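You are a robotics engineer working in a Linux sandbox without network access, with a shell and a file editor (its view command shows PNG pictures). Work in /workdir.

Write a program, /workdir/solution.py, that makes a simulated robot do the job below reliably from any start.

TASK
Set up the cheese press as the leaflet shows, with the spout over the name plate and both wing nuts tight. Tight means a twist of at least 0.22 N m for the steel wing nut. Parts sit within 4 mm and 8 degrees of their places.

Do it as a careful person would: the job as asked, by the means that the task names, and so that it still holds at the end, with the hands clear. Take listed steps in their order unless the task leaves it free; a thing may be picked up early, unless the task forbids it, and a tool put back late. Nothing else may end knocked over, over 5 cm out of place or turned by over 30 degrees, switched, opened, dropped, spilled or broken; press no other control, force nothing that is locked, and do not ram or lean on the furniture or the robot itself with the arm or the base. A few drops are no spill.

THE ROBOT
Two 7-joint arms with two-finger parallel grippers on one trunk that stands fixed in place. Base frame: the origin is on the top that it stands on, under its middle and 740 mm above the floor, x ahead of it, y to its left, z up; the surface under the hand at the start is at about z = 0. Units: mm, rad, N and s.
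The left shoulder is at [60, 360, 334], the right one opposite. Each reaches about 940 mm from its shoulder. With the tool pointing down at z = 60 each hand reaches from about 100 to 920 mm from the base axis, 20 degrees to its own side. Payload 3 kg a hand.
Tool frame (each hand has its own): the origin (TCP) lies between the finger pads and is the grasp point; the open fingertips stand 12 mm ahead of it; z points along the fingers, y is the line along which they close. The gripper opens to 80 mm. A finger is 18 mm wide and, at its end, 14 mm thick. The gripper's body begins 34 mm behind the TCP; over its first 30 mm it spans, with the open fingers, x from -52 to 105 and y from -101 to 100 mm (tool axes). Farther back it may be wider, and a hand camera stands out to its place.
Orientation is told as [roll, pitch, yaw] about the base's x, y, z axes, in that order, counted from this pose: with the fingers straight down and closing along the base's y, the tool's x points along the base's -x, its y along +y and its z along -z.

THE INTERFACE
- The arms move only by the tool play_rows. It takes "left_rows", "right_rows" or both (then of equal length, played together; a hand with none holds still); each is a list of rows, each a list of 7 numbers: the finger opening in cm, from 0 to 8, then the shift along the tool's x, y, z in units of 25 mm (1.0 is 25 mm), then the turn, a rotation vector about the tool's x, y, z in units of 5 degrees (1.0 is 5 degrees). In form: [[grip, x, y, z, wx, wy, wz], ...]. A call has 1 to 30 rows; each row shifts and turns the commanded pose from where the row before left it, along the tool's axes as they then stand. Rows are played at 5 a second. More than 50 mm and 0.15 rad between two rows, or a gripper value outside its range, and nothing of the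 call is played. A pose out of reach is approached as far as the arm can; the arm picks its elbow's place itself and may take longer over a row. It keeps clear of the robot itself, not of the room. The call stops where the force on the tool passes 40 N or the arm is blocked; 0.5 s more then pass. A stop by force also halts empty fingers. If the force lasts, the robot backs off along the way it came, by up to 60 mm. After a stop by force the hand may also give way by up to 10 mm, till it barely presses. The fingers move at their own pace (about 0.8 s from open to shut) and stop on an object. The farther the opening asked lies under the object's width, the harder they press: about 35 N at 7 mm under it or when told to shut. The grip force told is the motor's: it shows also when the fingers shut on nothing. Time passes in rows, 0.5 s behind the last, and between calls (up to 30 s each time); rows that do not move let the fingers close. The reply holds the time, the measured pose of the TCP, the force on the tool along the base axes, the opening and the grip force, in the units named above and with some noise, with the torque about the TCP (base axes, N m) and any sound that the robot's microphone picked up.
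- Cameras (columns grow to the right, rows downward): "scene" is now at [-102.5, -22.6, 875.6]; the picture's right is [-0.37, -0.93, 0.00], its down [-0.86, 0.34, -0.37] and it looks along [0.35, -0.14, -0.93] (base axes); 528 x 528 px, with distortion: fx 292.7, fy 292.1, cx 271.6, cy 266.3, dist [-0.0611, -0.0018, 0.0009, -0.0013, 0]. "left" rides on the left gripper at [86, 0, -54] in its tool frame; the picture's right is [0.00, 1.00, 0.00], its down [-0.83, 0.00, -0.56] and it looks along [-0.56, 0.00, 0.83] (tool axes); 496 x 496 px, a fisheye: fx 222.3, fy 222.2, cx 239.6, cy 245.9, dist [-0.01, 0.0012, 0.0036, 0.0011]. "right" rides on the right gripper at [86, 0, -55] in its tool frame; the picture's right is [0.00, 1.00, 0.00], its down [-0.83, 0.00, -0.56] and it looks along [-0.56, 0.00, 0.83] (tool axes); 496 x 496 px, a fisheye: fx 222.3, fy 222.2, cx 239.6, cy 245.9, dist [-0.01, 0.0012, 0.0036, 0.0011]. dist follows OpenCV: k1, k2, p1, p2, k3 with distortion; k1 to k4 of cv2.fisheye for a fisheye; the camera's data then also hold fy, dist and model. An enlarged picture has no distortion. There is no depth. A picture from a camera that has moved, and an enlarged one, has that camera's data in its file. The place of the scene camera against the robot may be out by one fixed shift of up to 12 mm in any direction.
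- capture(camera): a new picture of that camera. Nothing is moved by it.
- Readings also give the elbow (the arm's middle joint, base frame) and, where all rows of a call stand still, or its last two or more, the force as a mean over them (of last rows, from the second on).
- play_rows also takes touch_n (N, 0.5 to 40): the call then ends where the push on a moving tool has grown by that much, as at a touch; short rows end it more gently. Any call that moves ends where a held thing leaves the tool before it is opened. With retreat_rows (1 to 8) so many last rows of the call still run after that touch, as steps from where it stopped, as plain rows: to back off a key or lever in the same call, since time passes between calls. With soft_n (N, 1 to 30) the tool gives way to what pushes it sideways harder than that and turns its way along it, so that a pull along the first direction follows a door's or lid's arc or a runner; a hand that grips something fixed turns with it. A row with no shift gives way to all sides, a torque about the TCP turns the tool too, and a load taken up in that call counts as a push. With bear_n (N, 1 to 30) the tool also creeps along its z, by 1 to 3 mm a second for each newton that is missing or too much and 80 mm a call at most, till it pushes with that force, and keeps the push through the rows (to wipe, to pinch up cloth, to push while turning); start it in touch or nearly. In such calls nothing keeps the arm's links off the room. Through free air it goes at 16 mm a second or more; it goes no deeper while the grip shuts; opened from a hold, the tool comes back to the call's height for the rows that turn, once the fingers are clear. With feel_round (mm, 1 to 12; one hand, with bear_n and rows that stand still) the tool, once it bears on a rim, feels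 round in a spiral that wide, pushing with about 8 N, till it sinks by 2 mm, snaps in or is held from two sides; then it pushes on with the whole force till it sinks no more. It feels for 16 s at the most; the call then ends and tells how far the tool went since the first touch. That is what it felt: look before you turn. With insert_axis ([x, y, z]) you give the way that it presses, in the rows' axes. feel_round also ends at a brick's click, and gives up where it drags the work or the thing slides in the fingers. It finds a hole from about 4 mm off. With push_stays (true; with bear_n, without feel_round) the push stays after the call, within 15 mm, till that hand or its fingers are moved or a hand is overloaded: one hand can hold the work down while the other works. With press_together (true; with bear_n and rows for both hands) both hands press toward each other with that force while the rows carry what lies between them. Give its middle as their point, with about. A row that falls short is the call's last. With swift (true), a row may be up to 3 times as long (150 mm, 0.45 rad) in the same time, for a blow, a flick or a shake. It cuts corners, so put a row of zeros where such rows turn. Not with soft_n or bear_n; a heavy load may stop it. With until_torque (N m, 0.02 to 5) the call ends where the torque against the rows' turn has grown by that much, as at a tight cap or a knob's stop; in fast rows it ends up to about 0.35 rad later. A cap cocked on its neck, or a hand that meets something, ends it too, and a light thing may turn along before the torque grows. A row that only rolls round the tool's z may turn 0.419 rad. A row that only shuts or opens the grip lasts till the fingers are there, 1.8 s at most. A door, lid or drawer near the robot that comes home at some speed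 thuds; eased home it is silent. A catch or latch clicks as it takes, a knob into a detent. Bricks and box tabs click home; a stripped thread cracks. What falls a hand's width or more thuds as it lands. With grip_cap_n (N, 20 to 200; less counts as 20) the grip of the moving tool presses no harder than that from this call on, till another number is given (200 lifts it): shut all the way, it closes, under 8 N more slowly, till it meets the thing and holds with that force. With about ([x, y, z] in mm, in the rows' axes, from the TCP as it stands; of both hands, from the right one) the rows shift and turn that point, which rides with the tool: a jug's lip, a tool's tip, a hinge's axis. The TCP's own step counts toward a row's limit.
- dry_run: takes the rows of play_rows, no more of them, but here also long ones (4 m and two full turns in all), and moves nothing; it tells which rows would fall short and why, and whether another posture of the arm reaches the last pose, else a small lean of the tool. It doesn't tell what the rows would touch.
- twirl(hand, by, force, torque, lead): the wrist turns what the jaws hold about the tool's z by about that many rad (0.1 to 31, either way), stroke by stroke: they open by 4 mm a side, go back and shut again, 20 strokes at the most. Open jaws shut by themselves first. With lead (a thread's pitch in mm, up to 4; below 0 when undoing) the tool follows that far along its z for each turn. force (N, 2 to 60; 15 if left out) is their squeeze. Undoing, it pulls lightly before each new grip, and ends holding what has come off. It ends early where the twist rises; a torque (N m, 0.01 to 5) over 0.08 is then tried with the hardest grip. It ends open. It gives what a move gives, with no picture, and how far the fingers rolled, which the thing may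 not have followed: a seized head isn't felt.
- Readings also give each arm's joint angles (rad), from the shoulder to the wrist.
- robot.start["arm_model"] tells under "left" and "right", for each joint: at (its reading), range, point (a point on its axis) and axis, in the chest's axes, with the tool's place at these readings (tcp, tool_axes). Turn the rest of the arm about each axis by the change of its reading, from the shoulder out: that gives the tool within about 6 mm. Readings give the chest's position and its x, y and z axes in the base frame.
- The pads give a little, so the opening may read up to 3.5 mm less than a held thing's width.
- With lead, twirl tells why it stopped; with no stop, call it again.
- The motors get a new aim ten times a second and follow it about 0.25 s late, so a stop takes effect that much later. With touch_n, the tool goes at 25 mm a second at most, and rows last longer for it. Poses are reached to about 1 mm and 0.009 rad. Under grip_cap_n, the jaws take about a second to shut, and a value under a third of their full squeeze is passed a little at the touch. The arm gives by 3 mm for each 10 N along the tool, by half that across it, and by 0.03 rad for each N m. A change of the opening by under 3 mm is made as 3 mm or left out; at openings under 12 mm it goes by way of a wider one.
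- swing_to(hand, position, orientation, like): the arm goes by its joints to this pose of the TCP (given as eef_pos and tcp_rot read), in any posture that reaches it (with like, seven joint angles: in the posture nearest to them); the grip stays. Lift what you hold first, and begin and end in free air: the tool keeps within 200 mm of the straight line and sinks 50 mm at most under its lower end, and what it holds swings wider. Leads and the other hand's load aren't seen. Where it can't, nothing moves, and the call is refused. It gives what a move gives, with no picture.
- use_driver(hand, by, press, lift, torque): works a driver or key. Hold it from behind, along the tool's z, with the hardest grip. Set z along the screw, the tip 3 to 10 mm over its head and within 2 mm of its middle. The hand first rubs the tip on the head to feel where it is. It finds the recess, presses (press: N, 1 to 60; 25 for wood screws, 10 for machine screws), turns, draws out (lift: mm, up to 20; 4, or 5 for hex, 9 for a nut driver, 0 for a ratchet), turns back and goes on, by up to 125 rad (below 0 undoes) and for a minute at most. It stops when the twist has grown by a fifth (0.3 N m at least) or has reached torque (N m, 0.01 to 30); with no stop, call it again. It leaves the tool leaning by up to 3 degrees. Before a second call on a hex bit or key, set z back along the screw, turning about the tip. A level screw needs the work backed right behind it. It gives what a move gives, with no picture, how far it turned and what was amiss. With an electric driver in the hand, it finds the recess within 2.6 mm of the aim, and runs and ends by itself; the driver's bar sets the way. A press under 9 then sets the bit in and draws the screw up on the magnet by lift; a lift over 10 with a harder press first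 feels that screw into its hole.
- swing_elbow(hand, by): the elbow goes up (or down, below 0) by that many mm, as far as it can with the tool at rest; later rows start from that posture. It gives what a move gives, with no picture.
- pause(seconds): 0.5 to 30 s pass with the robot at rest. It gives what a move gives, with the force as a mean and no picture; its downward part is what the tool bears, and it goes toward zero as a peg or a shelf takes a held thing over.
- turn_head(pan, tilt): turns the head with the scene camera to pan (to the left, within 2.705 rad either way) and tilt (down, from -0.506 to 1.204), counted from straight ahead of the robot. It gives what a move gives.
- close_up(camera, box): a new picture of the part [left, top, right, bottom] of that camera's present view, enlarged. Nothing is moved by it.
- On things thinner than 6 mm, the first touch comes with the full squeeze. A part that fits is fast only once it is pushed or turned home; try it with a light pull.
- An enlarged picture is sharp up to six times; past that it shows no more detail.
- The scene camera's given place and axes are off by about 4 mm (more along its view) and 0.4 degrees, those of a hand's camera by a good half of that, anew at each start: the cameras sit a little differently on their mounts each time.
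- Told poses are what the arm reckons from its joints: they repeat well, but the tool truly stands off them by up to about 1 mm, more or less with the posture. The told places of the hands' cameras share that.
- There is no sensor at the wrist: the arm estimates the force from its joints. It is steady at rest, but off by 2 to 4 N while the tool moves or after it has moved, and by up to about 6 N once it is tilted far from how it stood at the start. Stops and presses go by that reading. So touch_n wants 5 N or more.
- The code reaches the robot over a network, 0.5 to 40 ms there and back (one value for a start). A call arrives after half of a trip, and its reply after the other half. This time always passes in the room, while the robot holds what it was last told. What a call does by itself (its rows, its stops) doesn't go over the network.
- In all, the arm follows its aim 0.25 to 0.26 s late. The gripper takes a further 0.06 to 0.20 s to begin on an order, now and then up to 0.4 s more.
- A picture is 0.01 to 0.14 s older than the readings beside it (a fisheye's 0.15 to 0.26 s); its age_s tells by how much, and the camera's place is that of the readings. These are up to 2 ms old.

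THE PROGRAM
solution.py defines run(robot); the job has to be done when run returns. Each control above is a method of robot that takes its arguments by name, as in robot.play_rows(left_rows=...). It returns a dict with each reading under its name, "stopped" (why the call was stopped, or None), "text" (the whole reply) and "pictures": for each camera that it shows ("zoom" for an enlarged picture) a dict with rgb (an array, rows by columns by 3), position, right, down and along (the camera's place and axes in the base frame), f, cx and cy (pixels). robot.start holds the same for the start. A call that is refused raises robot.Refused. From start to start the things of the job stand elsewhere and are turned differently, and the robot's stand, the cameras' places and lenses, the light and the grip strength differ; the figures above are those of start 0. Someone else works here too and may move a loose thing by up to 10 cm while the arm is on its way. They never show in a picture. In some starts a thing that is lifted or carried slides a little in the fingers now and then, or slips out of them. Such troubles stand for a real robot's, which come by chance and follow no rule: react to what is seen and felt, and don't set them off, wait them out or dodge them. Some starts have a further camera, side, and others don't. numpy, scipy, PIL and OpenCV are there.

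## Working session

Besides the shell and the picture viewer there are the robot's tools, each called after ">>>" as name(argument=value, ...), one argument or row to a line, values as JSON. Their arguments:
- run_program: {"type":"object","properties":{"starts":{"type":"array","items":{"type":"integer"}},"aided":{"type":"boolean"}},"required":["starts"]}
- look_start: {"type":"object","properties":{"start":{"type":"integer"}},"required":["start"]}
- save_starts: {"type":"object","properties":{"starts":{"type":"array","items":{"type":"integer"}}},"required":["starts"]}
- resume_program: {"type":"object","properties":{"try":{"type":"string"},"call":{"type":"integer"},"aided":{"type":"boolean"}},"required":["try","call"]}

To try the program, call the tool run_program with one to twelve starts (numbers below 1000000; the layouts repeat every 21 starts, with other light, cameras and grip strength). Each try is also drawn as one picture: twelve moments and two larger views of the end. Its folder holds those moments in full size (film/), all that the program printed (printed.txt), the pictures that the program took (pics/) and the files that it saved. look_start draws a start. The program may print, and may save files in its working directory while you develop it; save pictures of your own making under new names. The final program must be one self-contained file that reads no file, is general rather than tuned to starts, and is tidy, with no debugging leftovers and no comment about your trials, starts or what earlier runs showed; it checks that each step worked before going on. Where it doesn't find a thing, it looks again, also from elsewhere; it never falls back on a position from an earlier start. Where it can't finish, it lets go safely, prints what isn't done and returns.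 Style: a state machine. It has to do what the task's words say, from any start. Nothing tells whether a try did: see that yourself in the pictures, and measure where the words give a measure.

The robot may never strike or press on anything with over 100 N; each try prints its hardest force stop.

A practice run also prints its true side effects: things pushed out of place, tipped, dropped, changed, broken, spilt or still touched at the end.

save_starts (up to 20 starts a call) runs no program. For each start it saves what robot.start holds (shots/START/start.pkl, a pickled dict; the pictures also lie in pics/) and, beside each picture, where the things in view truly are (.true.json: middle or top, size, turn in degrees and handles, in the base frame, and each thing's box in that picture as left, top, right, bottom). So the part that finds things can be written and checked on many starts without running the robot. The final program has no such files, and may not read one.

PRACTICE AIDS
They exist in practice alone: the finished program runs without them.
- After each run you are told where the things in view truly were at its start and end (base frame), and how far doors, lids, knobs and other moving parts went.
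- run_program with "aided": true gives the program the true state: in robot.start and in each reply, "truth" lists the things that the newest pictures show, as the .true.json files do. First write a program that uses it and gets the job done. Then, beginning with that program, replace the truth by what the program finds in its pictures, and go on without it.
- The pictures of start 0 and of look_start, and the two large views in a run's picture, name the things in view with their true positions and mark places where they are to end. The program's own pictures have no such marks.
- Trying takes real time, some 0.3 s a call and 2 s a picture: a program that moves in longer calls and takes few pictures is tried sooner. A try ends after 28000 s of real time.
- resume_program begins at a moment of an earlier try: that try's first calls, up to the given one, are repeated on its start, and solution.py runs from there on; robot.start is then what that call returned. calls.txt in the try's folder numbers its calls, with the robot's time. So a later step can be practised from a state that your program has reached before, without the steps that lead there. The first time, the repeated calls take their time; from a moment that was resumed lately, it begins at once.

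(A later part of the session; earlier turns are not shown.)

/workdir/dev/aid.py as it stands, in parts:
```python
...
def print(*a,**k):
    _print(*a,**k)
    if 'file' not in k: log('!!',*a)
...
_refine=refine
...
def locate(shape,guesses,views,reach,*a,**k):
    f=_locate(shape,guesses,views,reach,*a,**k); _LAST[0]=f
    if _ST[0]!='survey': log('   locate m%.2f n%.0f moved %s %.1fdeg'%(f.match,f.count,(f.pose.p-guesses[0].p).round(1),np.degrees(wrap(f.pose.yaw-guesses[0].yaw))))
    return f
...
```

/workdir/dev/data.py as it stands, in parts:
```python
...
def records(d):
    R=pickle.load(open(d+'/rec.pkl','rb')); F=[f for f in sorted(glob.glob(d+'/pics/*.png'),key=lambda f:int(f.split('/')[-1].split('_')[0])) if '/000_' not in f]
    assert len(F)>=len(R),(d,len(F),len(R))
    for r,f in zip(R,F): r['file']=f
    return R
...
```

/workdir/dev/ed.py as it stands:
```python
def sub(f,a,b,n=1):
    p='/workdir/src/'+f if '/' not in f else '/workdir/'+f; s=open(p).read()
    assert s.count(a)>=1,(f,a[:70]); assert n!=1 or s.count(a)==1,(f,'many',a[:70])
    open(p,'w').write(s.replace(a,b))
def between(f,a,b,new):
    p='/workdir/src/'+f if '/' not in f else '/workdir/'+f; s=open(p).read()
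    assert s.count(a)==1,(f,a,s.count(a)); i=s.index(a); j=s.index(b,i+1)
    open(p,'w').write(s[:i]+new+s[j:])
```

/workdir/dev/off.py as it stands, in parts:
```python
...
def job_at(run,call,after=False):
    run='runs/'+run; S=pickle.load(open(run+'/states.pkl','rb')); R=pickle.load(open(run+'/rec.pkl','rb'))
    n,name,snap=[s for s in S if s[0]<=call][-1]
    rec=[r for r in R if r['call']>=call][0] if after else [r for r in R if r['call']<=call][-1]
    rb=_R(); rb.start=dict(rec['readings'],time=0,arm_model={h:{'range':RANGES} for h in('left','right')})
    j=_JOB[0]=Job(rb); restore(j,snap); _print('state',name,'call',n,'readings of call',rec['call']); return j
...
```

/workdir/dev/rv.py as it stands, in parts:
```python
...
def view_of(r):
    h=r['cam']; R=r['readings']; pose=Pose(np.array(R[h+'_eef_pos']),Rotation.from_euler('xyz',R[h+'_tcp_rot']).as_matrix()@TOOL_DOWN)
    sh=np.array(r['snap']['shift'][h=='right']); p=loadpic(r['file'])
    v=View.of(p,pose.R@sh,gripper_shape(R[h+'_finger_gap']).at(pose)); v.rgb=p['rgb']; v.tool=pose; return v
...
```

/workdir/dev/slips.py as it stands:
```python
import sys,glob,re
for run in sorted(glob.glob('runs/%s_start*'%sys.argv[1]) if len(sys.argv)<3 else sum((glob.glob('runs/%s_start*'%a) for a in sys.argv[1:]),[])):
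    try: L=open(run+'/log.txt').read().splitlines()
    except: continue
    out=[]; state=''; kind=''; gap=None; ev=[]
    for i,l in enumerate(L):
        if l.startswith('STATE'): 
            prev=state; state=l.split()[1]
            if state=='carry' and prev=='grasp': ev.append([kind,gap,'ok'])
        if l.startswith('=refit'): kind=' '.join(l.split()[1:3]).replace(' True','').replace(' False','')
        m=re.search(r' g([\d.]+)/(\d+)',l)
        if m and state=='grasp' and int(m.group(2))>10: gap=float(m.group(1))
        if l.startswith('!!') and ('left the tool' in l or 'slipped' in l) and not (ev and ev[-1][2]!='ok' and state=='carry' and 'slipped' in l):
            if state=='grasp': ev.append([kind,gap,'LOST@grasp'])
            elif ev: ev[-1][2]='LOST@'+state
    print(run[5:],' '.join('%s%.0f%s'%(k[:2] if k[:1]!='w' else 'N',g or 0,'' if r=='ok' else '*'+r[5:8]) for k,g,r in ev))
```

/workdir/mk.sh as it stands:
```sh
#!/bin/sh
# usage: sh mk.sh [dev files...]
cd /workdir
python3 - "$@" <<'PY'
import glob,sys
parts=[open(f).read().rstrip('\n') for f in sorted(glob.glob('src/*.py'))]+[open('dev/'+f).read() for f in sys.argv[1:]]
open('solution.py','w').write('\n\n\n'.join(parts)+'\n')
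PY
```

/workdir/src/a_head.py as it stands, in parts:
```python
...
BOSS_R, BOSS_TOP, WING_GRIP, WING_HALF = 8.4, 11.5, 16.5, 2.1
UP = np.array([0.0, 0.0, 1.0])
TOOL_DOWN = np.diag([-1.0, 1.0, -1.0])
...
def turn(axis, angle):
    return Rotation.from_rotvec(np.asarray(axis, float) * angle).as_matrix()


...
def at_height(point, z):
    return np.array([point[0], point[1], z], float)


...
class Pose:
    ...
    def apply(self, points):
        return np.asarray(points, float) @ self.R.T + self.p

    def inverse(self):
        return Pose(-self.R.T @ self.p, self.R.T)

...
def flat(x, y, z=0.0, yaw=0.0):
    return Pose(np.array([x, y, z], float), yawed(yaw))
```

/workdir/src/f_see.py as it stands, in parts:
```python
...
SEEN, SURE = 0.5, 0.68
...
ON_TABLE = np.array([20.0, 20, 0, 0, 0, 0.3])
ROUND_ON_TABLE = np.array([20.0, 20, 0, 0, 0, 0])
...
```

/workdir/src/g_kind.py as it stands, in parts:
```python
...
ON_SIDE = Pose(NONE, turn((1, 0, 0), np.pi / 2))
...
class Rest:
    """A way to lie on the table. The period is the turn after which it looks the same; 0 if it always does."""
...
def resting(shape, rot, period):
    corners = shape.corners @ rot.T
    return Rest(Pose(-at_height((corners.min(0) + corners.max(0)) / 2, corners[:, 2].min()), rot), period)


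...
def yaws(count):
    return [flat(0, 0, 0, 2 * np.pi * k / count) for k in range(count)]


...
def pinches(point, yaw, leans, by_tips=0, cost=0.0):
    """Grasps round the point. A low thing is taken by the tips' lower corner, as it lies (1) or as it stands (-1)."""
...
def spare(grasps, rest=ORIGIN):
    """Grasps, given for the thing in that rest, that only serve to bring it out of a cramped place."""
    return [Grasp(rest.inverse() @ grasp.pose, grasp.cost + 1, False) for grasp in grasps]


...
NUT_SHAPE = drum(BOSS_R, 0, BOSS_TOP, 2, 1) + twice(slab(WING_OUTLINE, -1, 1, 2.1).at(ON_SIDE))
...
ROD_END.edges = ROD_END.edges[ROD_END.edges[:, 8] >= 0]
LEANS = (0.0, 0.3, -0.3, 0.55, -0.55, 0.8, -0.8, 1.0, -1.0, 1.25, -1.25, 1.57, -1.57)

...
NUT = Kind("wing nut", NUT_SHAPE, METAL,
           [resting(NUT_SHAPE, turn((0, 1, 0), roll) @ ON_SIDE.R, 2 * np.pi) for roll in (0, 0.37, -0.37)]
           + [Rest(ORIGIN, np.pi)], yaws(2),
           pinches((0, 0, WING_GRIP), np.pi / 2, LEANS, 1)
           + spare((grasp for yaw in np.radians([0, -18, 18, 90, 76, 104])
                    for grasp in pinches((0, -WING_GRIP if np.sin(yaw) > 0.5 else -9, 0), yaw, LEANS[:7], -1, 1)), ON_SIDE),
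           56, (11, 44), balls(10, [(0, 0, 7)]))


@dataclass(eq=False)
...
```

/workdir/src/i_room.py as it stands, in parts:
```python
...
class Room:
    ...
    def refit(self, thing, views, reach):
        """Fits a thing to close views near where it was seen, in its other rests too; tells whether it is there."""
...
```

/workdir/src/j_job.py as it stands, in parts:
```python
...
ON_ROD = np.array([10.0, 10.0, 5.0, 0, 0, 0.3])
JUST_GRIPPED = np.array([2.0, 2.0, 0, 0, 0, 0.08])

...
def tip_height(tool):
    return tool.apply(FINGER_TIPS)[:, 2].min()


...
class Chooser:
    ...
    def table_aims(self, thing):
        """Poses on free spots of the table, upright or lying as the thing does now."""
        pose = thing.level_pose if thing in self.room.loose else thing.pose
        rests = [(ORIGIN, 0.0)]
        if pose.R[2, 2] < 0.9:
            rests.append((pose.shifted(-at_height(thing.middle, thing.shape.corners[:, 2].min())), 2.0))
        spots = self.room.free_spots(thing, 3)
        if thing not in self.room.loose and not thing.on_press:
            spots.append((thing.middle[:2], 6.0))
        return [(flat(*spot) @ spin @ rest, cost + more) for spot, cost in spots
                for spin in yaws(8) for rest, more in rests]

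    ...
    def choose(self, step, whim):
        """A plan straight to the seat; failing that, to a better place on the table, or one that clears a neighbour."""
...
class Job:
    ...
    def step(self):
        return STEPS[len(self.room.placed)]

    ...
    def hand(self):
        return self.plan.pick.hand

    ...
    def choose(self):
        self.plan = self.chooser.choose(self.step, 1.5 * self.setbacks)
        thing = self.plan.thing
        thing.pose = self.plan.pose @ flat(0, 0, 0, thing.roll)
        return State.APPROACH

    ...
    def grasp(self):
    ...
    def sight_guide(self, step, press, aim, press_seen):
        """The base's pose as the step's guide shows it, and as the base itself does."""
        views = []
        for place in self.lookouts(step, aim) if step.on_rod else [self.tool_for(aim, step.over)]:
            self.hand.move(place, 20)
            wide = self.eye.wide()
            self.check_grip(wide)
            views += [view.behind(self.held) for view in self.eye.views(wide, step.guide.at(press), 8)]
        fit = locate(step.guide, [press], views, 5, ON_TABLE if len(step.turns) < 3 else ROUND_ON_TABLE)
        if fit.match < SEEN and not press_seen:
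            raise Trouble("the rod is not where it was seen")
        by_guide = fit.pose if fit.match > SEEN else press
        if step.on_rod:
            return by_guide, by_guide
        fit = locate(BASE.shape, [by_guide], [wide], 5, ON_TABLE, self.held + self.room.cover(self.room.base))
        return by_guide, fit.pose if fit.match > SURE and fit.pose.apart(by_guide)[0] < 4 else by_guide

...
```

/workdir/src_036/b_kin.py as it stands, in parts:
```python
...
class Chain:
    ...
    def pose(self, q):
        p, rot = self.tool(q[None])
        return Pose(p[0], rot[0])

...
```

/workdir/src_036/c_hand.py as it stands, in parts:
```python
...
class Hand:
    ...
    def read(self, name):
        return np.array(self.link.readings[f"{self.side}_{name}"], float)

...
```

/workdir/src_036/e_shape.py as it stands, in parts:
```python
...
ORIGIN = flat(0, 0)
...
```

```bash
cd /workdir && cat > /tmp/e.py <<'EOF'
exec(open('/workdir/dev/ed.py').read())
sub('j_job.py','''        fit = locate(step.guide, [press], views, 5, ON_TABLE if len(step.turns) < 3 else ROUND_ON_TABLE)
''','''        freedom = (ON_TABLE if len(step.turns) < 3 else ROUND_ON_TABLE) + step.on_rod * IN_HEIGHT
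        fit = locate(step.guide, [press], views, 5, freedom)
''')
sub('j_job.py','''by_guide = fit.pose if fit.match > SEEN else press''','''by_guide = flat(*fit.pose.p[:2], 0, fit.pose.yaw) if fit.match > SEEN else press''')
sub('j_job.py','''JUST_GRIPPED =''','''IN_HEIGHT = np.array([0, 0, 1.5, 0, 0, 0])
JUST_GRIPPED =''')
between('j_job.py','''        """Poses on free spots of the table, upright''','''        spots = self.room.free_spots''','''        """Poses on free spots of the table, upright or lying flat on the side that is down now."""
        rests = [(ORIGIN, 0.0)]
        if thing.pose.R[2, 2] < 0.9:
            sides = [resting(thing.kind.shape, rot, 0).pose for rot in (ON_SIDE.R, ON_SIDE.R.T, TOOL_DOWN)]
            up = thing.pose.R[2]
            rests.append((resting(thing.kind.shape, level_with(up), 0).pose, 2.0))
''')
EOF
python3 - <<'EOF'
import numpy as np
print(np.degrees(np.arctan((8.4-2.1)/(22.9-11.5))))
EOF
grep -n "def resting" -A4 src/g_kind.py; sed -n 1,144p src/e_shape.py
```

```text
28.92642583525362
67:def resting(shape, rot, period):
68-    corners = shape.corners @ rot.T
69-    return Rest(Pose(-at_height((corners.min(0) + corners.max(0)) / 2, corners[:, 2].min()), rot), period)
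70-
71-
# ---------------------------------------------------------------------------------------------
# Shapes: the edges that a camera sees of a thing, and what the thing hides
# ---------------------------------------------------------------------------------------------
ORIGIN = flat(0, 0)
NONE = np.zeros(3)


def edge_rows(points, tangents, face_a, face_b, radius=0.0, weight=1.0):
    """Edge samples: place, direction, the normals of both faces, rounding and weight."""
    columns = [np.broadcast_to(v, (len(points), 3)) for v in (points, tangents, face_a, face_b)]
    return np.column_stack([*columns, np.full(len(points), radius), np.full(len(points), weight)])


def line(a, b, face_a, face_b, step, radius=0.0, weight=1.0):
    a, b = np.array(a, float), np.array(b, float)
    count = max(2, round(np.linalg.norm(b - a) / step))
    points = a + (b - a) * ((np.arange(count) + 0.5) / count)[:, None]
    return edge_rows(points, unit(b - a), face_a, face_b, radius, weight)


def ring(radius, z, step, outward=1, upward=1, rounding=0.0, weight=1.0):
    spokes = circle(1, 0, max(12, round(2 * np.pi * radius / step)))
    return edge_rows(spokes * radius + UP * z, np.cross(UP, spokes), UP * upward, spokes * outward, rounding, weight)


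def walls(outline, z0, z1):
    """The planes (normal, offset) that bound a convex upright solid."""
    corners = np.column_stack([outline[:, :2], np.zeros(len(outline))])
    normals = unit(np.cross(np.roll(corners, -1, 0) - corners, UP))
    return np.vstack([np.column_stack([normals, (normals * corners).sum(1)]), (0, 0, 1, z1), (0, 0, -1, -z0)])


@dataclass
class Shape:
    edges: np.ndarray
    solids: list
    hulls: list

    def __add__(self, other):
        return Shape(np.vstack([self.edges, other.edges]), self.solids + other.solids, self.hulls + other.hulls)

    def at(self, pose):
        edges = self.edges.copy()
        edges[:, :12] = (edges[:, :12].reshape(-1, 3) @ pose.R.T).reshape(-1, 12)
        edges[:, :3] += pose.p

        def moved(planes):
            normals = planes[:, :3] @ pose.R.T
            return np.column_stack([normals, planes[:, 3] + normals @ pose.p])

        return Shape(edges, [[moved(planes) for planes in solid] for solid in self.solids],
                     [pose.apply(hull) for hull in self.hulls])

    @property
    def corners(self):
        return np.vstack(self.hulls)

    def hides(self, eye, points):
        """Which of the points lie behind the shape. A solid is its outer planes, then those of its hollow."""
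        hidden = np.zeros(len(points), bool)
        for solid in self.solids:
            spans = []
            for planes, slack in zip(solid, (-0.4, 0.4)):
                rate = (points - eye) @ planes[:, :3].T + 1e-9
                cross = (planes[:, 3] + slack - planes[:, :3] @ eye) / rate
                spans.append((np.where(rate < 0, cross, 0).max(1), np.where(rate > 0, cross, 1).min(1, initial=1)))
            (enter, leave), hollow = spans[0], spans[1:]
            hit = enter < leave
            for hollow_enter, hollow_leave in hollow:
                hit &= (hollow_enter > enter) | (hollow_leave < leave)
            hidden |= hit
        return hidden

    def outline(self, eye, cover):
        """The edge samples seen from the eye, their directions along and across, weights, and which are rims."""
        points, tangents, face_a, face_b = np.split(self.edges[:, :12], 4, 1)
        radius, weight = self.edges[:, 12:13], self.edges[:, 13]
        toward = eye - points
        toward -= tangents * (toward * tangents).sum(1, keepdims=True)
        distance = np.linalg.norm(toward, axis=1, keepdims=True)
        toward /= distance
        facing = np.stack([(face_a * toward).sum(1), (face_b * toward).sum(1)])
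        rim = facing.min(0) <= 0
        across = np.cross(tangents, toward)
        across[(across * (face_a + face_b)).sum(1) < 0] *= -1
        slant = np.minimum(radius / distance, 1)
        points = points + radius * np.where(rim[:, None], toward * slant + across * np.sqrt(1 - slant ** 2),
                                            (face_a + face_b) / np.sqrt(2))
        seen = (facing.max(0) >= 0) & (distance[:, 0] > radius[:, 0] + 1)
        seen[seen] = ~(self + cover).hides(eye, points[seen])
        weight = weight * np.where(rim, 1.0, 0.5)
        return points[seen], tangents[seen], across[seen], weight[seen], rim[seen]


NOTHING = Shape(np.zeros((0, 14)), [], [])


def together(shapes):
    return sum(shapes, NOTHING)


def marks(*edges):
    return Shape(np.vstack(edges), [], [])


def slab(outline, z0, z1, step, rounding=0.0):
    """An upright solid over a convex, anticlockwise outline, grown by the rounding."""
    outline = np.array(outline, float)
    planes, edges = walls(outline, z0, z1), []
    sides = planes[:-2, :3]
    for a, b, side, before in zip(outline, np.roll(outline, -1, 0), sides, np.roll(sides, 1, 0)):
        edges += [line((*a, z), (*b, z), UP * way, side, step, rounding) for z, way in ((z0, -1), (z1, 1))]
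        if z1 - z0 > step:
            edges.append(line((*a, z0), (*a, z1), side, before, step, rounding))
    planes[:, 3] += 0.6 * rounding
    hull = np.array([(*corner, z) for corner in outline for z in (z0, z1)])
    return Shape(np.vstack(edges), [[planes]], [hull])


def box(x, y, z, step, rounding=0.0):
    """A box over the ranges x, y and z."""
    (x0, x1), (y0, y1), (z0, z1) = np.array([x, y, z], float) + (rounding, -rounding)
    return slab([(x0, y0), (x1, y0), (x1, y1), (x0, y1)], z0, z1, step, rounding)


def drum(radius, z0, z1, step, rounding=0.0, bore=0.0, floor=0.0):
    """An upright cylinder, hollow down to the floor if it has a bore."""
    edges = [ring(radius - rounding, z0 + rounding, step, 1, -1, rounding),
             ring(radius - rounding, z1 - rounding, step, 1, 1, rounding),
             line(UP * z0, UP * z1, NONE, NONE, step, radius), line(UP * z1, UP * z0, NONE, NONE, step, radius)]
    solid = [walls(circle(radius - 0.4 * rounding, 0, 24), z0 + 0.4 * rounding, z1 - 0.4 * rounding)]
    if bore:
        edges.append(ring(bore, z1, step, -1))
        solid.append(walls(circle(bore * 1.01, 0, 24), floor, z1 + 5))
    return Shape(np.vstack(edges), [solid], [np.vstack([circle(radius, z, 16) for z in (z0, z1)])])


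def gripper_shape(gap):
    """The gripper's body and fingers in the tool frame, a little oversize."""
    pad = gap / 2
    finger = (box((-10.5, 10.5), (pad - 0.5, pad + 15), (-8, 13.5), 99)
              + slab([(pad + 7, -6), (pad + 12, -36), (pad + 30, -36), (pad + 30, -20), (pad + 17, -6)], -12, 12, 99)
              .at(Pose(NONE, np.array([[0, 0, 1], [1, 0, 0], [0, 1, 0]], float))))
    return box((-23, 23), (-103, 103), (-110, -32), 99) + finger + finger.at(flat(0, 0, 0, np.pi))
```

```bash
cd /workdir && cat > /tmp/e.py <<'EOF'
exec(open('/workdir/dev/ed.py').read())
sub('j_job.py','''        fit = locate(step.guide, [press], views, 5, ON_TABLE if len(step.turns) < 3 else ROUND_ON_TABLE)
''','''        freedom = (ON_TABLE if len(step.turns) < 3 else ROUND_ON_TABLE) + step.on_rod * IN_HEIGHT
        fit = locate(step.guide, [press], views, 5, freedom)
''')
sub('j_job.py','''by_guide = fit.pose if fit.match > SEEN else press''','''by_guide = flat(*fit.pose.p[:2], 0, fit.pose.yaw) if fit.match > SEEN else press''')
sub('j_job.py','''JUST_GRIPPED =''','''IN_HEIGHT = np.array([0, 0, 1.5, 0, 0, 0])
JUST_GRIPPED =''')
between('j_job.py','''        """Poses on free spots of the table, upright''','''        spots = self.room.free_spots''','''        """Poses on free spots of the table, upright or lying as the thing does now, but a wing nut flat."""
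        rests, rot = [(ORIGIN, 0.0)], thing.pose.R
        if rot[2, 2] < 0.9:
            rot = turn((1, 0, 0), np.copysign(np.pi / 2, rot[2, 1])) if thing.kind is NUT else rot
            rests.append((resting(thing.kind.shape, rot, 0).pose, 2.0))
''')
sub('g_kind.py','''LEANS = (''','''ON_WINGS = resting(NUT_SHAPE, turn((1, 0, 0), 0.5) @ ON_SIDE.R, 2 * np.pi)
LEANS = (''')
sub('g_kind.py','''           + [Rest(ORIGIN, np.pi)], yaws(2),''','''           + [Rest(ORIGIN, np.pi), ON_WINGS], yaws(2),''')
sub('g_kind.py','''yaw, LEANS[:7], -1, 1)), ON_SIDE),
''','''yaw, LEANS[:7], -1, 1)), ON_SIDE)
           + spare((grasp for yaw in (np.pi / 2, -np.pi / 2) for grasp in pinches(
               at_height(ON_WINGS.pose.apply(UP * WING_GRIP), 8), yaw, LEANS[:5], -1, 3)), ON_WINGS.pose),
''')
EOF
python3 /tmp/e.py; cat > /tmp/t1.py <<'EOF'
exec(open('/workdir/dev/off.py').read())
import time
R=[r for r in records('runs/036_start71') if 850<=r['call']<=861]
print([(r['call'],r['zoom']) for r in R])
j=job_at('036_start71',852)
nut=[t for t in j.room.loose if t.kind is NUT][0]
for r in R:
    if r['zoom']:
        t0=time.time(); ok=j.room.refit(nut,[view_of(r)],14); f=_refine(NUT.shape,nut.pose,[view_of(r)],ON_TABLE,1); print(ok,f.match,nut.middle,np.degrees(np.arccos(nut.pose.R[2,2])),time.time()-t0)
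p=j.chooser.choose(j.step,0); print(p.to_press,p.cost,p.pick.hand.side,p.grasp.p,(p.pose@p.grasp).R.round(2),tip_height(p.pose@p.grasp))
put=p.pick.hand.chain.pose(p.put.entry)@p.grasp.inverse(); print(put.p,put.R.round(2))
EOF
python3 /tmp/t1.py
```

```text
[(850, True), (855, False), (856, True), (860, False), (861, True)]
state approach call 850 readings of call 850
False 0.0 [563.53  71.49   8.4 ] 89.99999999999999 0.19115781784057617
True 0.7930843122775763 [566.01  69.67   7.4 ] 118.64788975654116 0.645758867263794
True 0.725412687765408 [566.11  69.57   7.4 ] 118.64788975654116 0.1538102626800537
False 7.394527755818555 right [ 0.    7.04 12.65] [[-0.98  0.2  -0.  ]
 [ 0.2   0.98  0.  ]
 [ 0.   -0.   -1.  ]] 1.0000000000000036
[508.1   8.1 100.3] [[ 0.71 -0.   -0.71]
 [-0.71 -0.   -0.71]
 [ 0.    1.   -0.  ]]
```

```bash
cd /workdir && sh mk.sh && (python3 -m pyflakes solution.py 2>&1 | head; python3 -c "import solution") ; sh mk.sh aid.py && python3 -c "import solution"
```

```text
python3.13: No module named pyflakes
```

>>> run_program(
  starts=[84,85,86,87,88,92,95,97,99,101,102,103],
  aided=true,
)

```text
start 84: the program ran to its end; ended at 677 s after 733 calls; force stops 0; side effects: none; picture: runs/037_start84/film.png
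truly, at the start (base frame, mm): press base middle [311.0, -94.0, 110.0], turned -93.0 degrees; drip tray middle [141.0, 159.0, 10.0], turned -54.0 degrees; curd hoop middle [522.0, -27.0, 38.0], turned 119.0 degrees; follower disc middle [173.0, -608.0, 18.0], turned -178.0 degrees; pusher block middle [327.0, 158.0, 26.0], turned -165.0 degrees; press beam middle [407.0, -448.0, 11.0], turned 57.0 degrees; press spring middle [288.0, -387.0, 16.0], turned 48.0 degrees; press spring middle [215.0, -255.0, 16.0], turned 158.0 degrees; steel wing nut middle [142.0, -194.0, 9.0], turned -22.0 degrees; steel wing nut middle [261.0, -504.0, 9.0], turned 119.0 degrees; cheese press leaflet middle [653.0, -365.0, 133.0], turned -91.0 degrees; canning jar middle [690.0, 280.0, 84.0], turned -76.0 degrees; canning jar middle [680.0, 400.0, 63.0], turned -90.0 degrees
truly, at the end (base frame, mm): press base middle [311.0, -94.0, 110.0], turned -93.0 degrees; drip tray middle [297.0, -92.0, 42.0], turned -93.0 degrees; curd hoop middle [311.0, -94.0, 74.0], turned 72.0 degrees; follower disc middle [311.0, -95.0, 101.0], turned -64.0 degrees; pusher block middle [310.0, -95.0, 122.0], turned 177.0 degrees; press beam middle [310.0, -95.0, 159.0], turned 87.0 degrees; press spring middle [316.0, -7.0, 186.0], turned 51.0 degrees; press spring middle [305.0, -183.0, 186.0], turned 169.0 degrees; steel wing nut middle [325.0, 47.0, 15.0], turned 88.0 degrees; steel wing nut middle [259.0, -35.0, 40.0], turned -139.0 degrees
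check: the wing nut is not seen at its place
check: the wing nut is not seen at its place
choose: no arm can move the wing nut
choose: no arm can move the wing nut
choose: no arm can move the wing nut
choose: no arm can move the wing nut
choose: no arm can move the wing nut
choose: no arm can move the wing nut
choose: no arm can move the wing nut
choose: no arm can move the wing nut
Not done: the wing nut is not in place; the wing nut is not in place; the wing nuts are not known to be tight

start 85: the program ran to its end; ended at 1363 s after 1308 calls; force stops 0; side effects: none; picture: runs/037_start85/film.png
truly, at the start (base frame, mm): press base middle [245.0, 74.0, 110.0], turned -157.0 degrees; drip tray middle [302.0, 370.0, 10.0], turned 6.0 degrees; curd hoop middle [404.0, -172.0, 38.0], turned -90.0 degrees; follower disc middle [53.0, -178.0, 18.0], turned -121.0 degrees; pusher block middle [469.0, 36.0, 26.0], turned 97.0 degrees; press beam middle [262.0, -191.0, 11.0], turned -99.0 degrees; press spring middle [143.0, -185.0, 16.0], turned -172.0 degrees; press spring middle [145.0, -111.0, 16.0], turned 16.0 degrees; steel wing nut middle [313.0, -381.0, 9.0], turned -15.0 degrees; steel wing nut middle [351.0, -261.0, 9.0], turned 82.0 degrees; cheese press leaflet middle [647.0, -145.0, 133.0], turned -85.0 degrees; canning jar middle [620.0, -530.0, 63.0], turned -104.0 degrees
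truly, at the end (base frame, mm): press base middle [245.0, 74.0, 110.0], turned -157.0 degrees; drip tray middle [241.0, 86.0, 41.0], turned -158.0 degrees; curd hoop middle [245.0, 73.0, 73.0], turned 165.0 degrees; follower disc middle [245.0, 73.0, 101.0], turned -13.0 degrees; pusher block middle [245.0, 72.0, 121.0], turned 103.0 degrees; press beam middle [245.0, 73.0, 158.0], turned -157.0 degrees; press spring middle [164.0, 39.0, 185.0], turned 116.0 degrees; press spring middle [326.0, 107.0, 186.0], turned 28.0 degrees; steel wing nut middle [164.0, 39.0, 212.0], turned -88.0 degrees; steel wing nut middle [326.0, 108.0, 213.0], turned -157.0 degrees
seat: the right arm was hindered: stopped in row 1 (right hand): the held thing left the tool; the commanded pose is now the measured one
seat: the wing nut does not go in
seat: the wing nut does not go in
carry: the left arm was hindered: stopped (left hand): the held thing left the tool; the commanded pose is now the measured one
The cheese press is set up, and both wing nuts are tight.

start 86: the program ran to its end; ended at 1163 s after 1046 calls; force stops 0; side effects: none; picture: runs/037_start86/film.png
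truly, at the start (base frame, mm): press base middle [323.0, -91.0, 110.0], turned 180.0 degrees; drip tray middle [237.0, 161.0, 10.0], turned -107.0 degrees; curd hoop middle [415.0, -306.0, 38.0], turned 151.0 degrees; follower disc middle [427.0, -473.0, 18.0], turned -86.0 degrees; pusher block middle [471.0, 132.0, 26.0], turned 176.0 degrees; press beam middle [306.0, -595.0, 11.0], turned 178.0 degrees; press spring middle [14.0, -191.0, 16.0], turned -29.0 degrees; press spring middle [129.0, -505.0, 16.0], turned -149.0 degrees; steel wing nut middle [220.0, -527.0, 9.0], turned -8.0 degrees; steel wing nut middle [305.0, -285.0, 9.0], turned 93.0 degrees; cheese press leaflet middle [625.0, -430.0, 133.0], turned -99.0 degrees; canning jar middle [690.0, 280.0, 84.0], turned -76.0 degrees; canning jar middle [620.0, -730.0, 63.0], turned -104.0 degrees
truly, at the end (base frame, mm): press base middle [323.0, -91.0, 110.0], turned 180.0 degrees; drip tray middle [323.0, -77.0, 41.0], turned 180.0 degrees; curd hoop middle [323.0, -90.0, 73.0], turned -152.0 degrees; follower disc middle [323.0, -91.0, 101.0], turned 20.0 degrees; pusher block middle [323.0, -91.0, 121.0], turned 160.0 degrees; press beam middle [322.0, -91.0, 158.0], turned 179.0 degrees; press spring middle [234.0, -90.0, 185.0], turned -38.0 degrees; press spring middle [411.0, -92.0, 186.0], turned -59.0 degrees; steel wing nut middle [235.0, -90.0, 212.0], turned -99.0 degrees; steel wing nut middle [411.0, -91.0, 213.0], turned -90.0 degrees
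grasp: the right arm was hindered: stopped in row 5 (right hand): the held thing left the tool; the commanded pose is now the measured one
carry: the right arm was hindered: stopped (right hand): the held thing left the tool; the commanded pose is now the measured one
grasp: the right arm was hindered: stopped in row 4 (right hand): the held thing left the tool; the commanded pose is now the measured one
The cheese press is set up, and both wing nuts are tight.

start 87: the program ran to its end; ended at 1337 s after 1563 calls; force stops 0; side effects: none; picture: runs/037_start87/film.png
truly, at the start (base frame, mm): press base middle [366.0, 195.0, 110.0], turned -93.0 degrees; drip tray middle [345.0, 408.0, 10.0], turned 92.0 degrees; curd hoop middle [397.0, -50.0, 38.0], turned -148.0 degrees; follower disc middle [417.0, -185.0, 18.0], turned 77.0 degrees; pusher block middle [508.0, 292.0, 26.0], turned -180.0 degrees; press beam middle [239.0, -79.0, 11.0], turned 97.0 degrees; press spring middle [135.0, 166.0, 16.0], turned 160.0 degrees; press spring middle [126.0, 103.0, 16.0], turned -148.0 degrees; steel wing nut middle [200.0, -295.0, 9.0], turned -141.0 degrees; steel wing nut middle [214.0, 134.0, 9.0], turned -175.0 degrees; cheese press leaflet middle [634.0, 42.0, 133.0], turned -91.0 degrees; canning jar middle [690.0, 580.0, 84.0], turned -76.0 degrees; canning jar middle [620.0, -430.0, 63.0], turned -104.0 degrees
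truly, at the end (base frame, mm): press base middle [366.0, 195.0, 110.0], turned -93.0 degrees; drip tray middle [352.0, 193.0, 42.0], turned -84.0 degrees; curd hoop middle [366.0, 195.0, 74.0], turned -117.0 degrees; follower disc middle [365.0, 195.0, 102.0], turned 101.0 degrees; pusher block middle [365.0, 195.0, 122.0], turned 117.0 degrees; press beam middle [320.0, -119.0, 11.0], turned -90.0 degrees; press spring middle [135.0, 166.0, 16.0], turned 160.0 degrees; press spring middle [126.0, 103.0, 16.0], turned -148.0 degrees; steel wing nut middle [200.0, -295.0, 9.0], turned -141.0 degrees; steel wing nut middle [214.0, 134.0, 9.0], turned -175.0 degrees
approach: the curd hoop is not where it was seen
seat: the beam does not go in
seat: the beam does not go in
seat: the beam does not go in
seat: the beam does not go in
seat: the beam does not go in
seat: the beam does not go in
seat: the beam does not go in
seat: the beam does not go in
seat: the beam does not go in
seat: the beam does not go in
Not done: the beam is not in place; the spring is not in place; the spring is not in place; the wing nut is not in place; the wing nut is not in place; the wing nuts are not known to be tight

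start 88: the program ran to its end; ended at 968 s after 778 calls; force stops 1, the hardest at 40 N; side effects: none; picture: runs/037_start88/film.png
truly, at the start (base frame, mm): press base middle [325.0, -199.0, 110.0], turned 89.0 degrees; drip tray middle [208.0, 60.0, 10.0], turned 134.0 degrees; curd hoop middle [150.0, -212.0, 38.0], turned 12.0 degrees; follower disc middle [301.0, -404.0, 18.0], turned 45.0 degrees; pusher block middle [461.0, -76.0, 26.0], turned -37.0 degrees; press beam middle [170.0, -531.0, 11.0], turned 82.0 degrees; press spring middle [393.0, -532.0, 16.0], turned 68.0 degrees; press spring middle [312.0, -578.0, 16.0], turned -167.0 degrees; steel wing nut middle [328.0, -514.0, 9.0], turned 4.0 degrees; steel wing nut middle [214.0, -365.0, 9.0], turned 95.0 degrees; cheese press leaflet middle [633.0, -384.0, 133.0], turned -86.0 degrees; canning jar middle [690.0, 180.0, 84.0], turned -76.0 degrees; canning jar middle [680.0, 300.0, 63.0], turned -90.0 degrees
truly, at the end (base frame, mm): press base middle [325.0, -199.0, 110.0], turned 89.0 degrees; drip tray middle [340.0, -199.0, 41.0], turned 90.0 degrees; curd hoop middle [325.0, -198.0, 73.0], turned -56.0 degrees; follower disc middle [325.0, -199.0, 101.0], turned 149.0 degrees; pusher block middle [324.0, -199.0, 121.0], turned -69.0 degrees; press beam middle [324.0, -198.0, 158.0], turned -91.0 degrees; press spring middle [324.0, -286.0, 187.0], turned 97.0 degrees; press spring middle [326.0, -110.0, 184.0], turned -91.0 degrees; steel wing nut middle [324.0, -287.0, 214.0], turned 118.0 degrees; steel wing nut middle [326.0, -111.0, 212.0], turned -69.0 degrees
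The cheese press is set up, and both wing nuts are tight.

start 92: the program ran to its end; ended at 1214 s after 1104 calls; force stops 0; side effects: none; picture: runs/037_start92/film.png
truly, at the start (base frame, mm): press base middle [284.0, -100.0, 110.0], turned 6.0 degrees; drip tray middle [162.0, 152.0, 10.0], turned 90.0 degrees; curd hoop middle [366.0, -308.0, 38.0], turned -92.0 degrees; follower disc middle [159.0, -543.0, 18.0], turned -42.0 degrees; pusher block middle [549.0, -31.0, 26.0], turned 29.0 degrees; press beam middle [349.0, -476.0, 11.0], turned 15.0 degrees; press spring middle [209.0, -266.0, 16.0], turned -60.0 degrees; press spring middle [258.0, -346.0, 16.0], turned -101.0 degrees; steel wing nut middle [155.0, -245.0, 9.0], turned 98.0 degrees; steel wing nut middle [426.0, -592.0, 9.0], turned 131.0 degrees; cheese press leaflet middle [602.0, -322.0, 133.0], turned -82.0 degrees; canning jar middle [620.0, -730.0, 63.0], turned -104.0 degrees; canning jar middle [690.0, 280.0, 84.0], turned -76.0 degrees
truly, at the end (base frame, mm): press base middle [284.0, -100.0, 110.0], turned 6.0 degrees; drip tray middle [285.0, -114.0, 42.0], turned 6.0 degrees; curd hoop middle [283.0, -99.0, 73.0], turned -75.0 degrees; follower disc middle [283.0, -100.0, 101.0], turned -141.0 degrees; pusher block middle [283.0, -100.0, 121.0], turned 50.0 degrees; press beam middle [283.0, -99.0, 158.0], turned 6.0 degrees; press spring middle [371.0, -90.0, 185.0], turned -34.0 degrees; press spring middle [197.0, -108.0, 186.0], turned -138.0 degrees; steel wing nut middle [371.0, -90.0, 212.0], turned 81.0 degrees; steel wing nut middle [196.0, -109.0, 213.0], turned -12.0 degrees
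carry: the right arm was hindered: stopped (right hand): the held thing left the tool; the commanded pose is now the measured one
grasp: the fingers do not get round the wing nut
carry: the wing nut has slipped out
The cheese press is set up, and both wing nuts are tight.

start 95: the program ran to its end; ended at 971 s after 785 calls; force stops 0; side effects: none; picture: runs/037_start95/film.png
truly, at the start (base frame, mm): press base middle [198.0, -12.0, 110.0], turned 176.0 degrees; drip tray middle [286.0, 243.0, 10.0], turned -22.0 degrees; curd hoop middle [351.0, -289.0, 38.0], turned 21.0 degrees; follower disc middle [276.0, -513.0, 18.0], turned 5.0 degrees; pusher block middle [540.0, 77.0, 26.0], turned -47.0 degrees; press beam middle [484.0, -162.0, 11.0], turned -90.0 degrees; press spring middle [296.0, -423.0, 16.0], turned -54.0 degrees; press spring middle [411.0, -93.0, 16.0], turned -124.0 degrees; steel wing nut middle [178.0, -283.0, 9.0], turned -90.0 degrees; steel wing nut middle [255.0, -173.0, 9.0], turned -64.0 degrees; cheese press leaflet middle [645.0, -315.0, 133.0], turned -95.0 degrees; canning jar middle [620.0, -630.0, 63.0], turned -104.0 degrees
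truly, at the end (base frame, mm): press base middle [198.0, -11.0, 110.0], turned 176.0 degrees; drip tray middle [200.0, 3.0, 41.0], turned 176.0 degrees; curd hoop middle [198.0, -12.0, 73.0], turned -105.0 degrees; follower disc middle [198.0, -12.0, 101.0], turned -29.0 degrees; pusher block middle [197.0, -11.0, 121.0], turned -80.0 degrees; press beam middle [198.0, -12.0, 158.0], turned 176.0 degrees; press spring middle [110.0, -6.0, 185.0], turned -162.0 degrees; press spring middle [285.0, -17.0, 186.0], turned -45.0 degrees; steel wing nut middle [110.0, -5.0, 212.0], turned -158.0 degrees; steel wing nut middle [286.0, -17.0, 213.0], turned -153.0 degrees
The cheese press is set up, and both wing nuts are tight.

start 97: the program ran to its end; ended at 582 s after 513 calls; force stops 0; side effects: none; picture: runs/037_start97/film.png
truly, at the start (base frame, mm): press base middle [286.0, -72.0, 110.0], turned 2.0 degrees; drip tray middle [274.0, 159.0, 10.0], turned -121.0 degrees; curd hoop middle [93.0, -212.0, 38.0], turned -83.0 degrees; follower disc middle [458.0, -345.0, 18.0], turned -96.0 degrees; pusher block middle [543.0, 102.0, 26.0], turned -178.0 degrees; press spring middle [448.0, -112.0, 16.0], turned 137.0 degrees; steel wing nut middle [240.0, -321.0, 9.0], turned -15.0 degrees; steel wing nut middle [340.0, -478.0, 9.0], turned 60.0 degrees; cheese press leaflet middle [633.0, -342.0, 133.0], turned -86.0 degrees; canning jar middle [690.0, 280.0, 84.0], turned -76.0 degrees; canning jar middle [620.0, -730.0, 63.0], turned -104.0 degrees
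truly, at the end (base frame, mm): press base middle [286.0, -72.0, 110.0], turned 2.0 degrees; drip tray middle [286.0, -86.0, 42.0], turned 2.0 degrees; curd hoop middle [286.0, -72.0, 74.0], turned -88.0 degrees; follower disc middle [286.0, -73.0, 101.0], turned -65.0 degrees; pusher block middle [286.0, -73.0, 122.0], turned 170.0 degrees; press beam middle [285.0, -72.0, 159.0], turned -178.0 degrees; press spring middle [197.0, -75.0, 186.0], turned 93.0 degrees; press spring middle [111.0, -460.0, 16.0], turned 96.0 degrees; steel wing nut middle [240.0, -321.0, 9.0], turned -15.0 degrees; steel wing nut middle [340.0, -478.0, 9.0], turned 60.0 degrees
approach: the pusher is not where it was seen
choose: no arm can move the spring
choose: no arm can move the spring
choose: no arm can move the spring
choose: no arm can move the spring
choose: no arm can move the spring
choose: no arm can move the spring
choose: no arm can move the spring
choose: no arm can move the spring
choose: no arm can move the spring
choose: no arm can move the spring
Not done: the spring is not in place; the wing nut is not in place; the wing nut is not in place; the wing nuts are not known to be tight

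start 99: the program ran to its end; ended at 1024 s after 829 calls; force stops 0; side effects: none; picture: runs/037_start99/film.png
truly, at the start (base frame, mm): press base middle [387.0, 276.0, 110.0], turned 76.0 degrees; drip tray middle [435.0, 552.0, 10.0], turned 17.0 degrees; curd hoop middle [381.0, 63.0, 38.0], turned -77.0 degrees; follower disc middle [434.0, -103.0, 18.0], turned -112.0 degrees; pusher block middle [223.0, 182.0, 26.0], turned 106.0 degrees; press beam middle [247.0, 1.0, 11.0], turned -71.0 degrees; press spring middle [74.0, 204.0, 16.0], turned 110.0 degrees; press spring middle [120.0, -16.0, 16.0], turned 80.0 degrees; steel wing nut middle [84.0, 158.0, 9.0], turned -21.0 degrees; steel wing nut middle [238.0, -244.0, 9.0], turned 94.0 degrees; cheese press leaflet middle [651.0, 2.0, 133.0], turned -93.0 degrees
truly, at the end (base frame, mm): press base middle [387.0, 276.0, 110.0], turned 76.0 degrees; drip tray middle [401.0, 271.0, 41.0], turned 76.0 degrees; curd hoop middle [386.0, 276.0, 73.0], turned -36.0 degrees; follower disc middle [387.0, 276.0, 101.0], turned -81.0 degrees; pusher block middle [387.0, 277.0, 121.0], turned -74.0 degrees; press beam middle [387.0, 276.0, 159.0], turned -104.0 degrees; press spring middle [408.0, 362.0, 184.0], turned 81.0 degrees; press spring middle [365.0, 192.0, 187.0], turned 36.0 degrees; steel wing nut middle [408.0, 362.0, 212.0], turned 64.0 degrees; steel wing nut middle [366.0, 191.0, 215.0], turned -178.0 degrees
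approach: the beam is not where it was seen
The cheese press is set up, and both wing nuts are tight.

start 101: the program ran to its end; ended at 1046 s after 1120 calls; force stops 0; side effects: none; picture: runs/037_start101/film.png
truly, at the start (base frame, mm): press base middle [380.0, 171.0, 110.0], turned -81.0 degrees; drip tray middle [341.0, 485.0, 10.0], turned -72.0 degrees; curd hoop middle [390.0, -69.0, 38.0], turned -97.0 degrees; follower disc middle [345.0, -249.0, 18.0], turned -171.0 degrees; pusher block middle [163.0, 141.0, 26.0], turned -161.0 degrees; press beam middle [106.0, -66.0, 11.0], turned 101.0 degrees; press spring middle [272.0, -86.0, 16.0], turned -163.0 degrees; press spring middle [197.0, 221.0, 16.0], turned -179.0 degrees; steel wing nut middle [232.0, -306.0, 9.0], turned 37.0 degrees; steel wing nut middle [210.0, -34.0, 9.0], turned 51.0 degrees; cheese press leaflet middle [637.0, -124.0, 133.0], turned -94.0 degrees; canning jar middle [620.0, -430.0, 63.0], turned -104.0 degrees
truly, at the end (base frame, mm): press base middle [379.0, 169.0, 110.0], turned -81.0 degrees; drip tray middle [365.0, 167.0, 42.0], turned -81.0 degrees; curd hoop middle [380.0, 169.0, 74.0], turned -45.0 degrees; follower disc middle [380.0, 170.0, 101.0], turned 37.0 degrees; pusher block middle [381.0, 169.0, 122.0], turned 180.0 degrees; press beam middle [379.0, 170.0, 159.0], turned 99.0 degrees; press spring middle [393.0, 83.0, 186.0], turned -138.0 degrees; press spring middle [365.0, 256.0, 186.0], turned 20.0 degrees; steel wing nut middle [365.0, 256.0, 221.0], turned 159.0 degrees; steel wing nut middle [393.0, 82.0, 220.0], turned 90.0 degrees
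seat: the beam does not go in
seat: the beam does not go in
grasp: the fingers do not get round the wing nut
seat: the left arm was hindered: stopped in row 2 (left hand): the held thing left the tool; the commanded pose is now the measured one
carry: the wing nut has slipped out
choose: no arm can move the wing nut
choose: no arm can move the wing nut
choose: no arm can move the wing nut
choose: no arm can move the wing nut
Not done: the wing nut is not in place; the wing nuts are not known to be tight

start 102: the program ran to its end; ended at 978 s after 810 calls; force stops 0; side effects: none; picture: runs/037_start102/film.png
truly, at the start (base frame, mm): press base middle [234.0, -178.0, 110.0], turned 0.0 degrees; drip tray middle [174.0, 36.0, 10.0], turned 157.0 degrees; curd hoop middle [399.0, -363.0, 38.0], turned -120.0 degrees; follower disc middle [85.0, -567.0, 18.0], turned 142.0 degrees; pusher block middle [479.0, -249.0, 26.0], turned 93.0 degrees; press beam middle [288.0, -440.0, 11.0], turned -87.0 degrees; press spring middle [270.0, -682.0, 16.0], turned -43.0 degrees; press spring middle [211.0, -417.0, 16.0], turned -175.0 degrees; steel wing nut middle [433.0, -551.0, 9.0], turned 52.0 degrees; steel wing nut middle [227.0, -585.0, 9.0], turned 105.0 degrees; canning jar middle [690.0, 180.0, 84.0], turned -76.0 degrees; canning jar middle [680.0, 300.0, 63.0], turned -90.0 degrees
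truly, at the end (base frame, mm): press base middle [234.0, -178.0, 110.0], turned 0.0 degrees; drip tray middle [234.0, -194.0, 41.0], turned -1.0 degrees; curd hoop middle [234.0, -179.0, 73.0], turned -139.0 degrees; follower disc middle [235.0, -178.0, 101.0], turned 171.0 degrees; pusher block middle [235.0, -179.0, 121.0], turned 94.0 degrees; press beam middle [233.0, -178.0, 158.0], turned 180.0 degrees; press spring middle [147.0, -177.0, 186.0], turned 81.0 degrees; press spring middle [322.0, -179.0, 185.0], turned 126.0 degrees; steel wing nut middle [146.0, -178.0, 214.0], turned -13.0 degrees; steel wing nut middle [322.0, -179.0, 212.0], turned -75.0 degrees
carry: the left arm was hindered: stopped (left hand): the held thing left the tool; the commanded pose is now the measured one
The cheese press is set up, and both wing nuts are tight.

start 103: the program ran to its end; ended at 975 s after 806 calls; force stops 0; side effects: none; picture: runs/037_start103/film.png
truly, at the start (base frame, mm): press base middle [219.0, 22.0, 110.0], turned 17.0 degrees; drip tray middle [432.0, 278.0, 10.0], turned -146.0 degrees; curd hoop middle [385.0, -202.0, 38.0], turned -166.0 degrees; follower disc middle [98.0, -191.0, 18.0], turned -43.0 degrees; pusher block middle [442.0, -1.0, 26.0], turned 99.0 degrees; press beam middle [256.0, -300.0, 11.0], turned -99.0 degrees; press spring middle [328.0, -343.0, 16.0], turned 100.0 degrees; press spring middle [484.0, -297.0, 16.0], turned 86.0 degrees; steel wing nut middle [480.0, -169.0, 9.0], turned 6.0 degrees; steel wing nut middle [334.0, -458.0, 9.0], turned -145.0 degrees; cheese press leaflet middle [621.0, -299.0, 133.0], turned -91.0 degrees; canning jar middle [620.0, -630.0, 63.0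], turned -104.0 degrees; canning jar middle [690.0, 380.0, 84.0], turned -76.0 degrees
truly, at the end (base frame, mm): press base middle [219.0, 22.0, 110.0], turned 17.0 degrees; drip tray middle [222.0, 8.0, 41.0], turned 16.0 degrees; curd hoop middle [219.0, 22.0, 73.0], turned -124.0 degrees; follower disc middle [219.0, 21.0, 101.0], turned -36.0 degrees; pusher block middle [219.0, 21.0, 121.0], turned 40.0 degrees; press beam middle [218.0, 23.0, 158.0], turned -163.0 degrees; press spring middle [303.0, 49.0, 184.0], turned 131.0 degrees; press spring middle [135.0, -4.0, 186.0], turned 159.0 degrees; steel wing nut middle [303.0, 48.0, 212.0], turned -76.0 degrees; steel wing nut middle [135.0, -3.0, 214.0], turned 61.0 degrees
The cheese press is set up, and both wing nuts are tight.
```

```bash
cd /workdir && python3 dev/sm.py 037 | cut -c1-200; python3 dev/slips.py 037 | cut -c1-200
```

```text
037_start84 drip[-1.3 -0.1] 0° curd[0. 0.] foll[1.  0.1] push[ 1.1 -0.9]
037_start85 drip[-0.8  1.4] -1° curd[0.4 0.9] foll[0.4 0.9] push[0.8 1.8]
037_start86 drip[0. 0.] 0° curd[ 0. -1.] foll[0. 0.] push[0. 0.]
037_start87 drip[ 0.5 -0. ] 9° curd[0. 0.] foll[ 0.1 -1. ] push[ 0.1 -1. ]
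037_start88 [F1 #391 grasp/7] drip[ 0. -1.] 1° curd[1. 0.] foll[0. 0.] push[-0.  1.]
037_start92 drip[-0.5 -0. ] 0° curd[-0.9  1.1] foll[-1.   0.1] push[-1.   0.1]
037_start95 drip[-1.  -0.1] 0° curd[-0.1  1. ] foll[-0.1  1. ] push[1.  0.1]
037_start97 drip[-0.5  0. ] 0° curd[0. 0.] foll[-0. -1.] push[-0. -1.]
037_start99 drip[-1.5 -0.8] 0° curd[-0.2  1. ] foll[0. 0.] push[1.  0.2]
037_start101 drip[-0.2 -0.1] 0° curd[0.2 1. ] foll[-0.8  1.1] push[0.3 2. ]
037_start102 drip[ 0.2 -2. ] -1° curd[ 0. -1.] foll[1. 0.] push[ 1. -1.]
037_start103 drip[-1.  -0.3] -1° curd[0. 0.] foll[-0.3 -1. ] push[-0.3 -1. ]
037_start101 dr4 cu4 fo23 pu41 be34 be34 be34 sp17 sp18 N41 N41 N41 N41 N41 N40*sea
037_start102 dr3 cu4 fo23 pu42 be34*car be34 sp17 sp17 N41 N41
037_start103 dr3 cu4 fo23 pu42 be34 sp18 sp18 N41 N14 N40
037_start84 dr3 cu3 fo23 pu42 be34 sp16 sp18 N41 N41
037_start85 dr3*sea cu4 fo23 pu42 be34 sp17 sp18 N41 N41 N41 N41 N40*car N40
037_start86 dr3 cu4 fo23 pu41 be34 sp18 sp0*gra sp18 N41 N41*car N41 N41 N4*gra N41
037_start87 dr5 cu5 fo23 pu42 be34 be34 be34 be34 be34
037_start88 dr4 cu3 fo23 pu42 be34 sp16 sp17 N41 N41
037_start92 dr4*car dr4 cu4 fo23 pu41 be34 sp18 sp18 N41 N41 N41 N40*car N41
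037_start95 dr3 cu4 fo23 pu41 be34 sp17 sp18 N41 N15 N41
037_start97 dr3 cu5 fo23 pu41 be34 sp17
037_start99 dr3 dr5 cu4 fo23 pu42 be34 sp17 sp17 N41 N41
```

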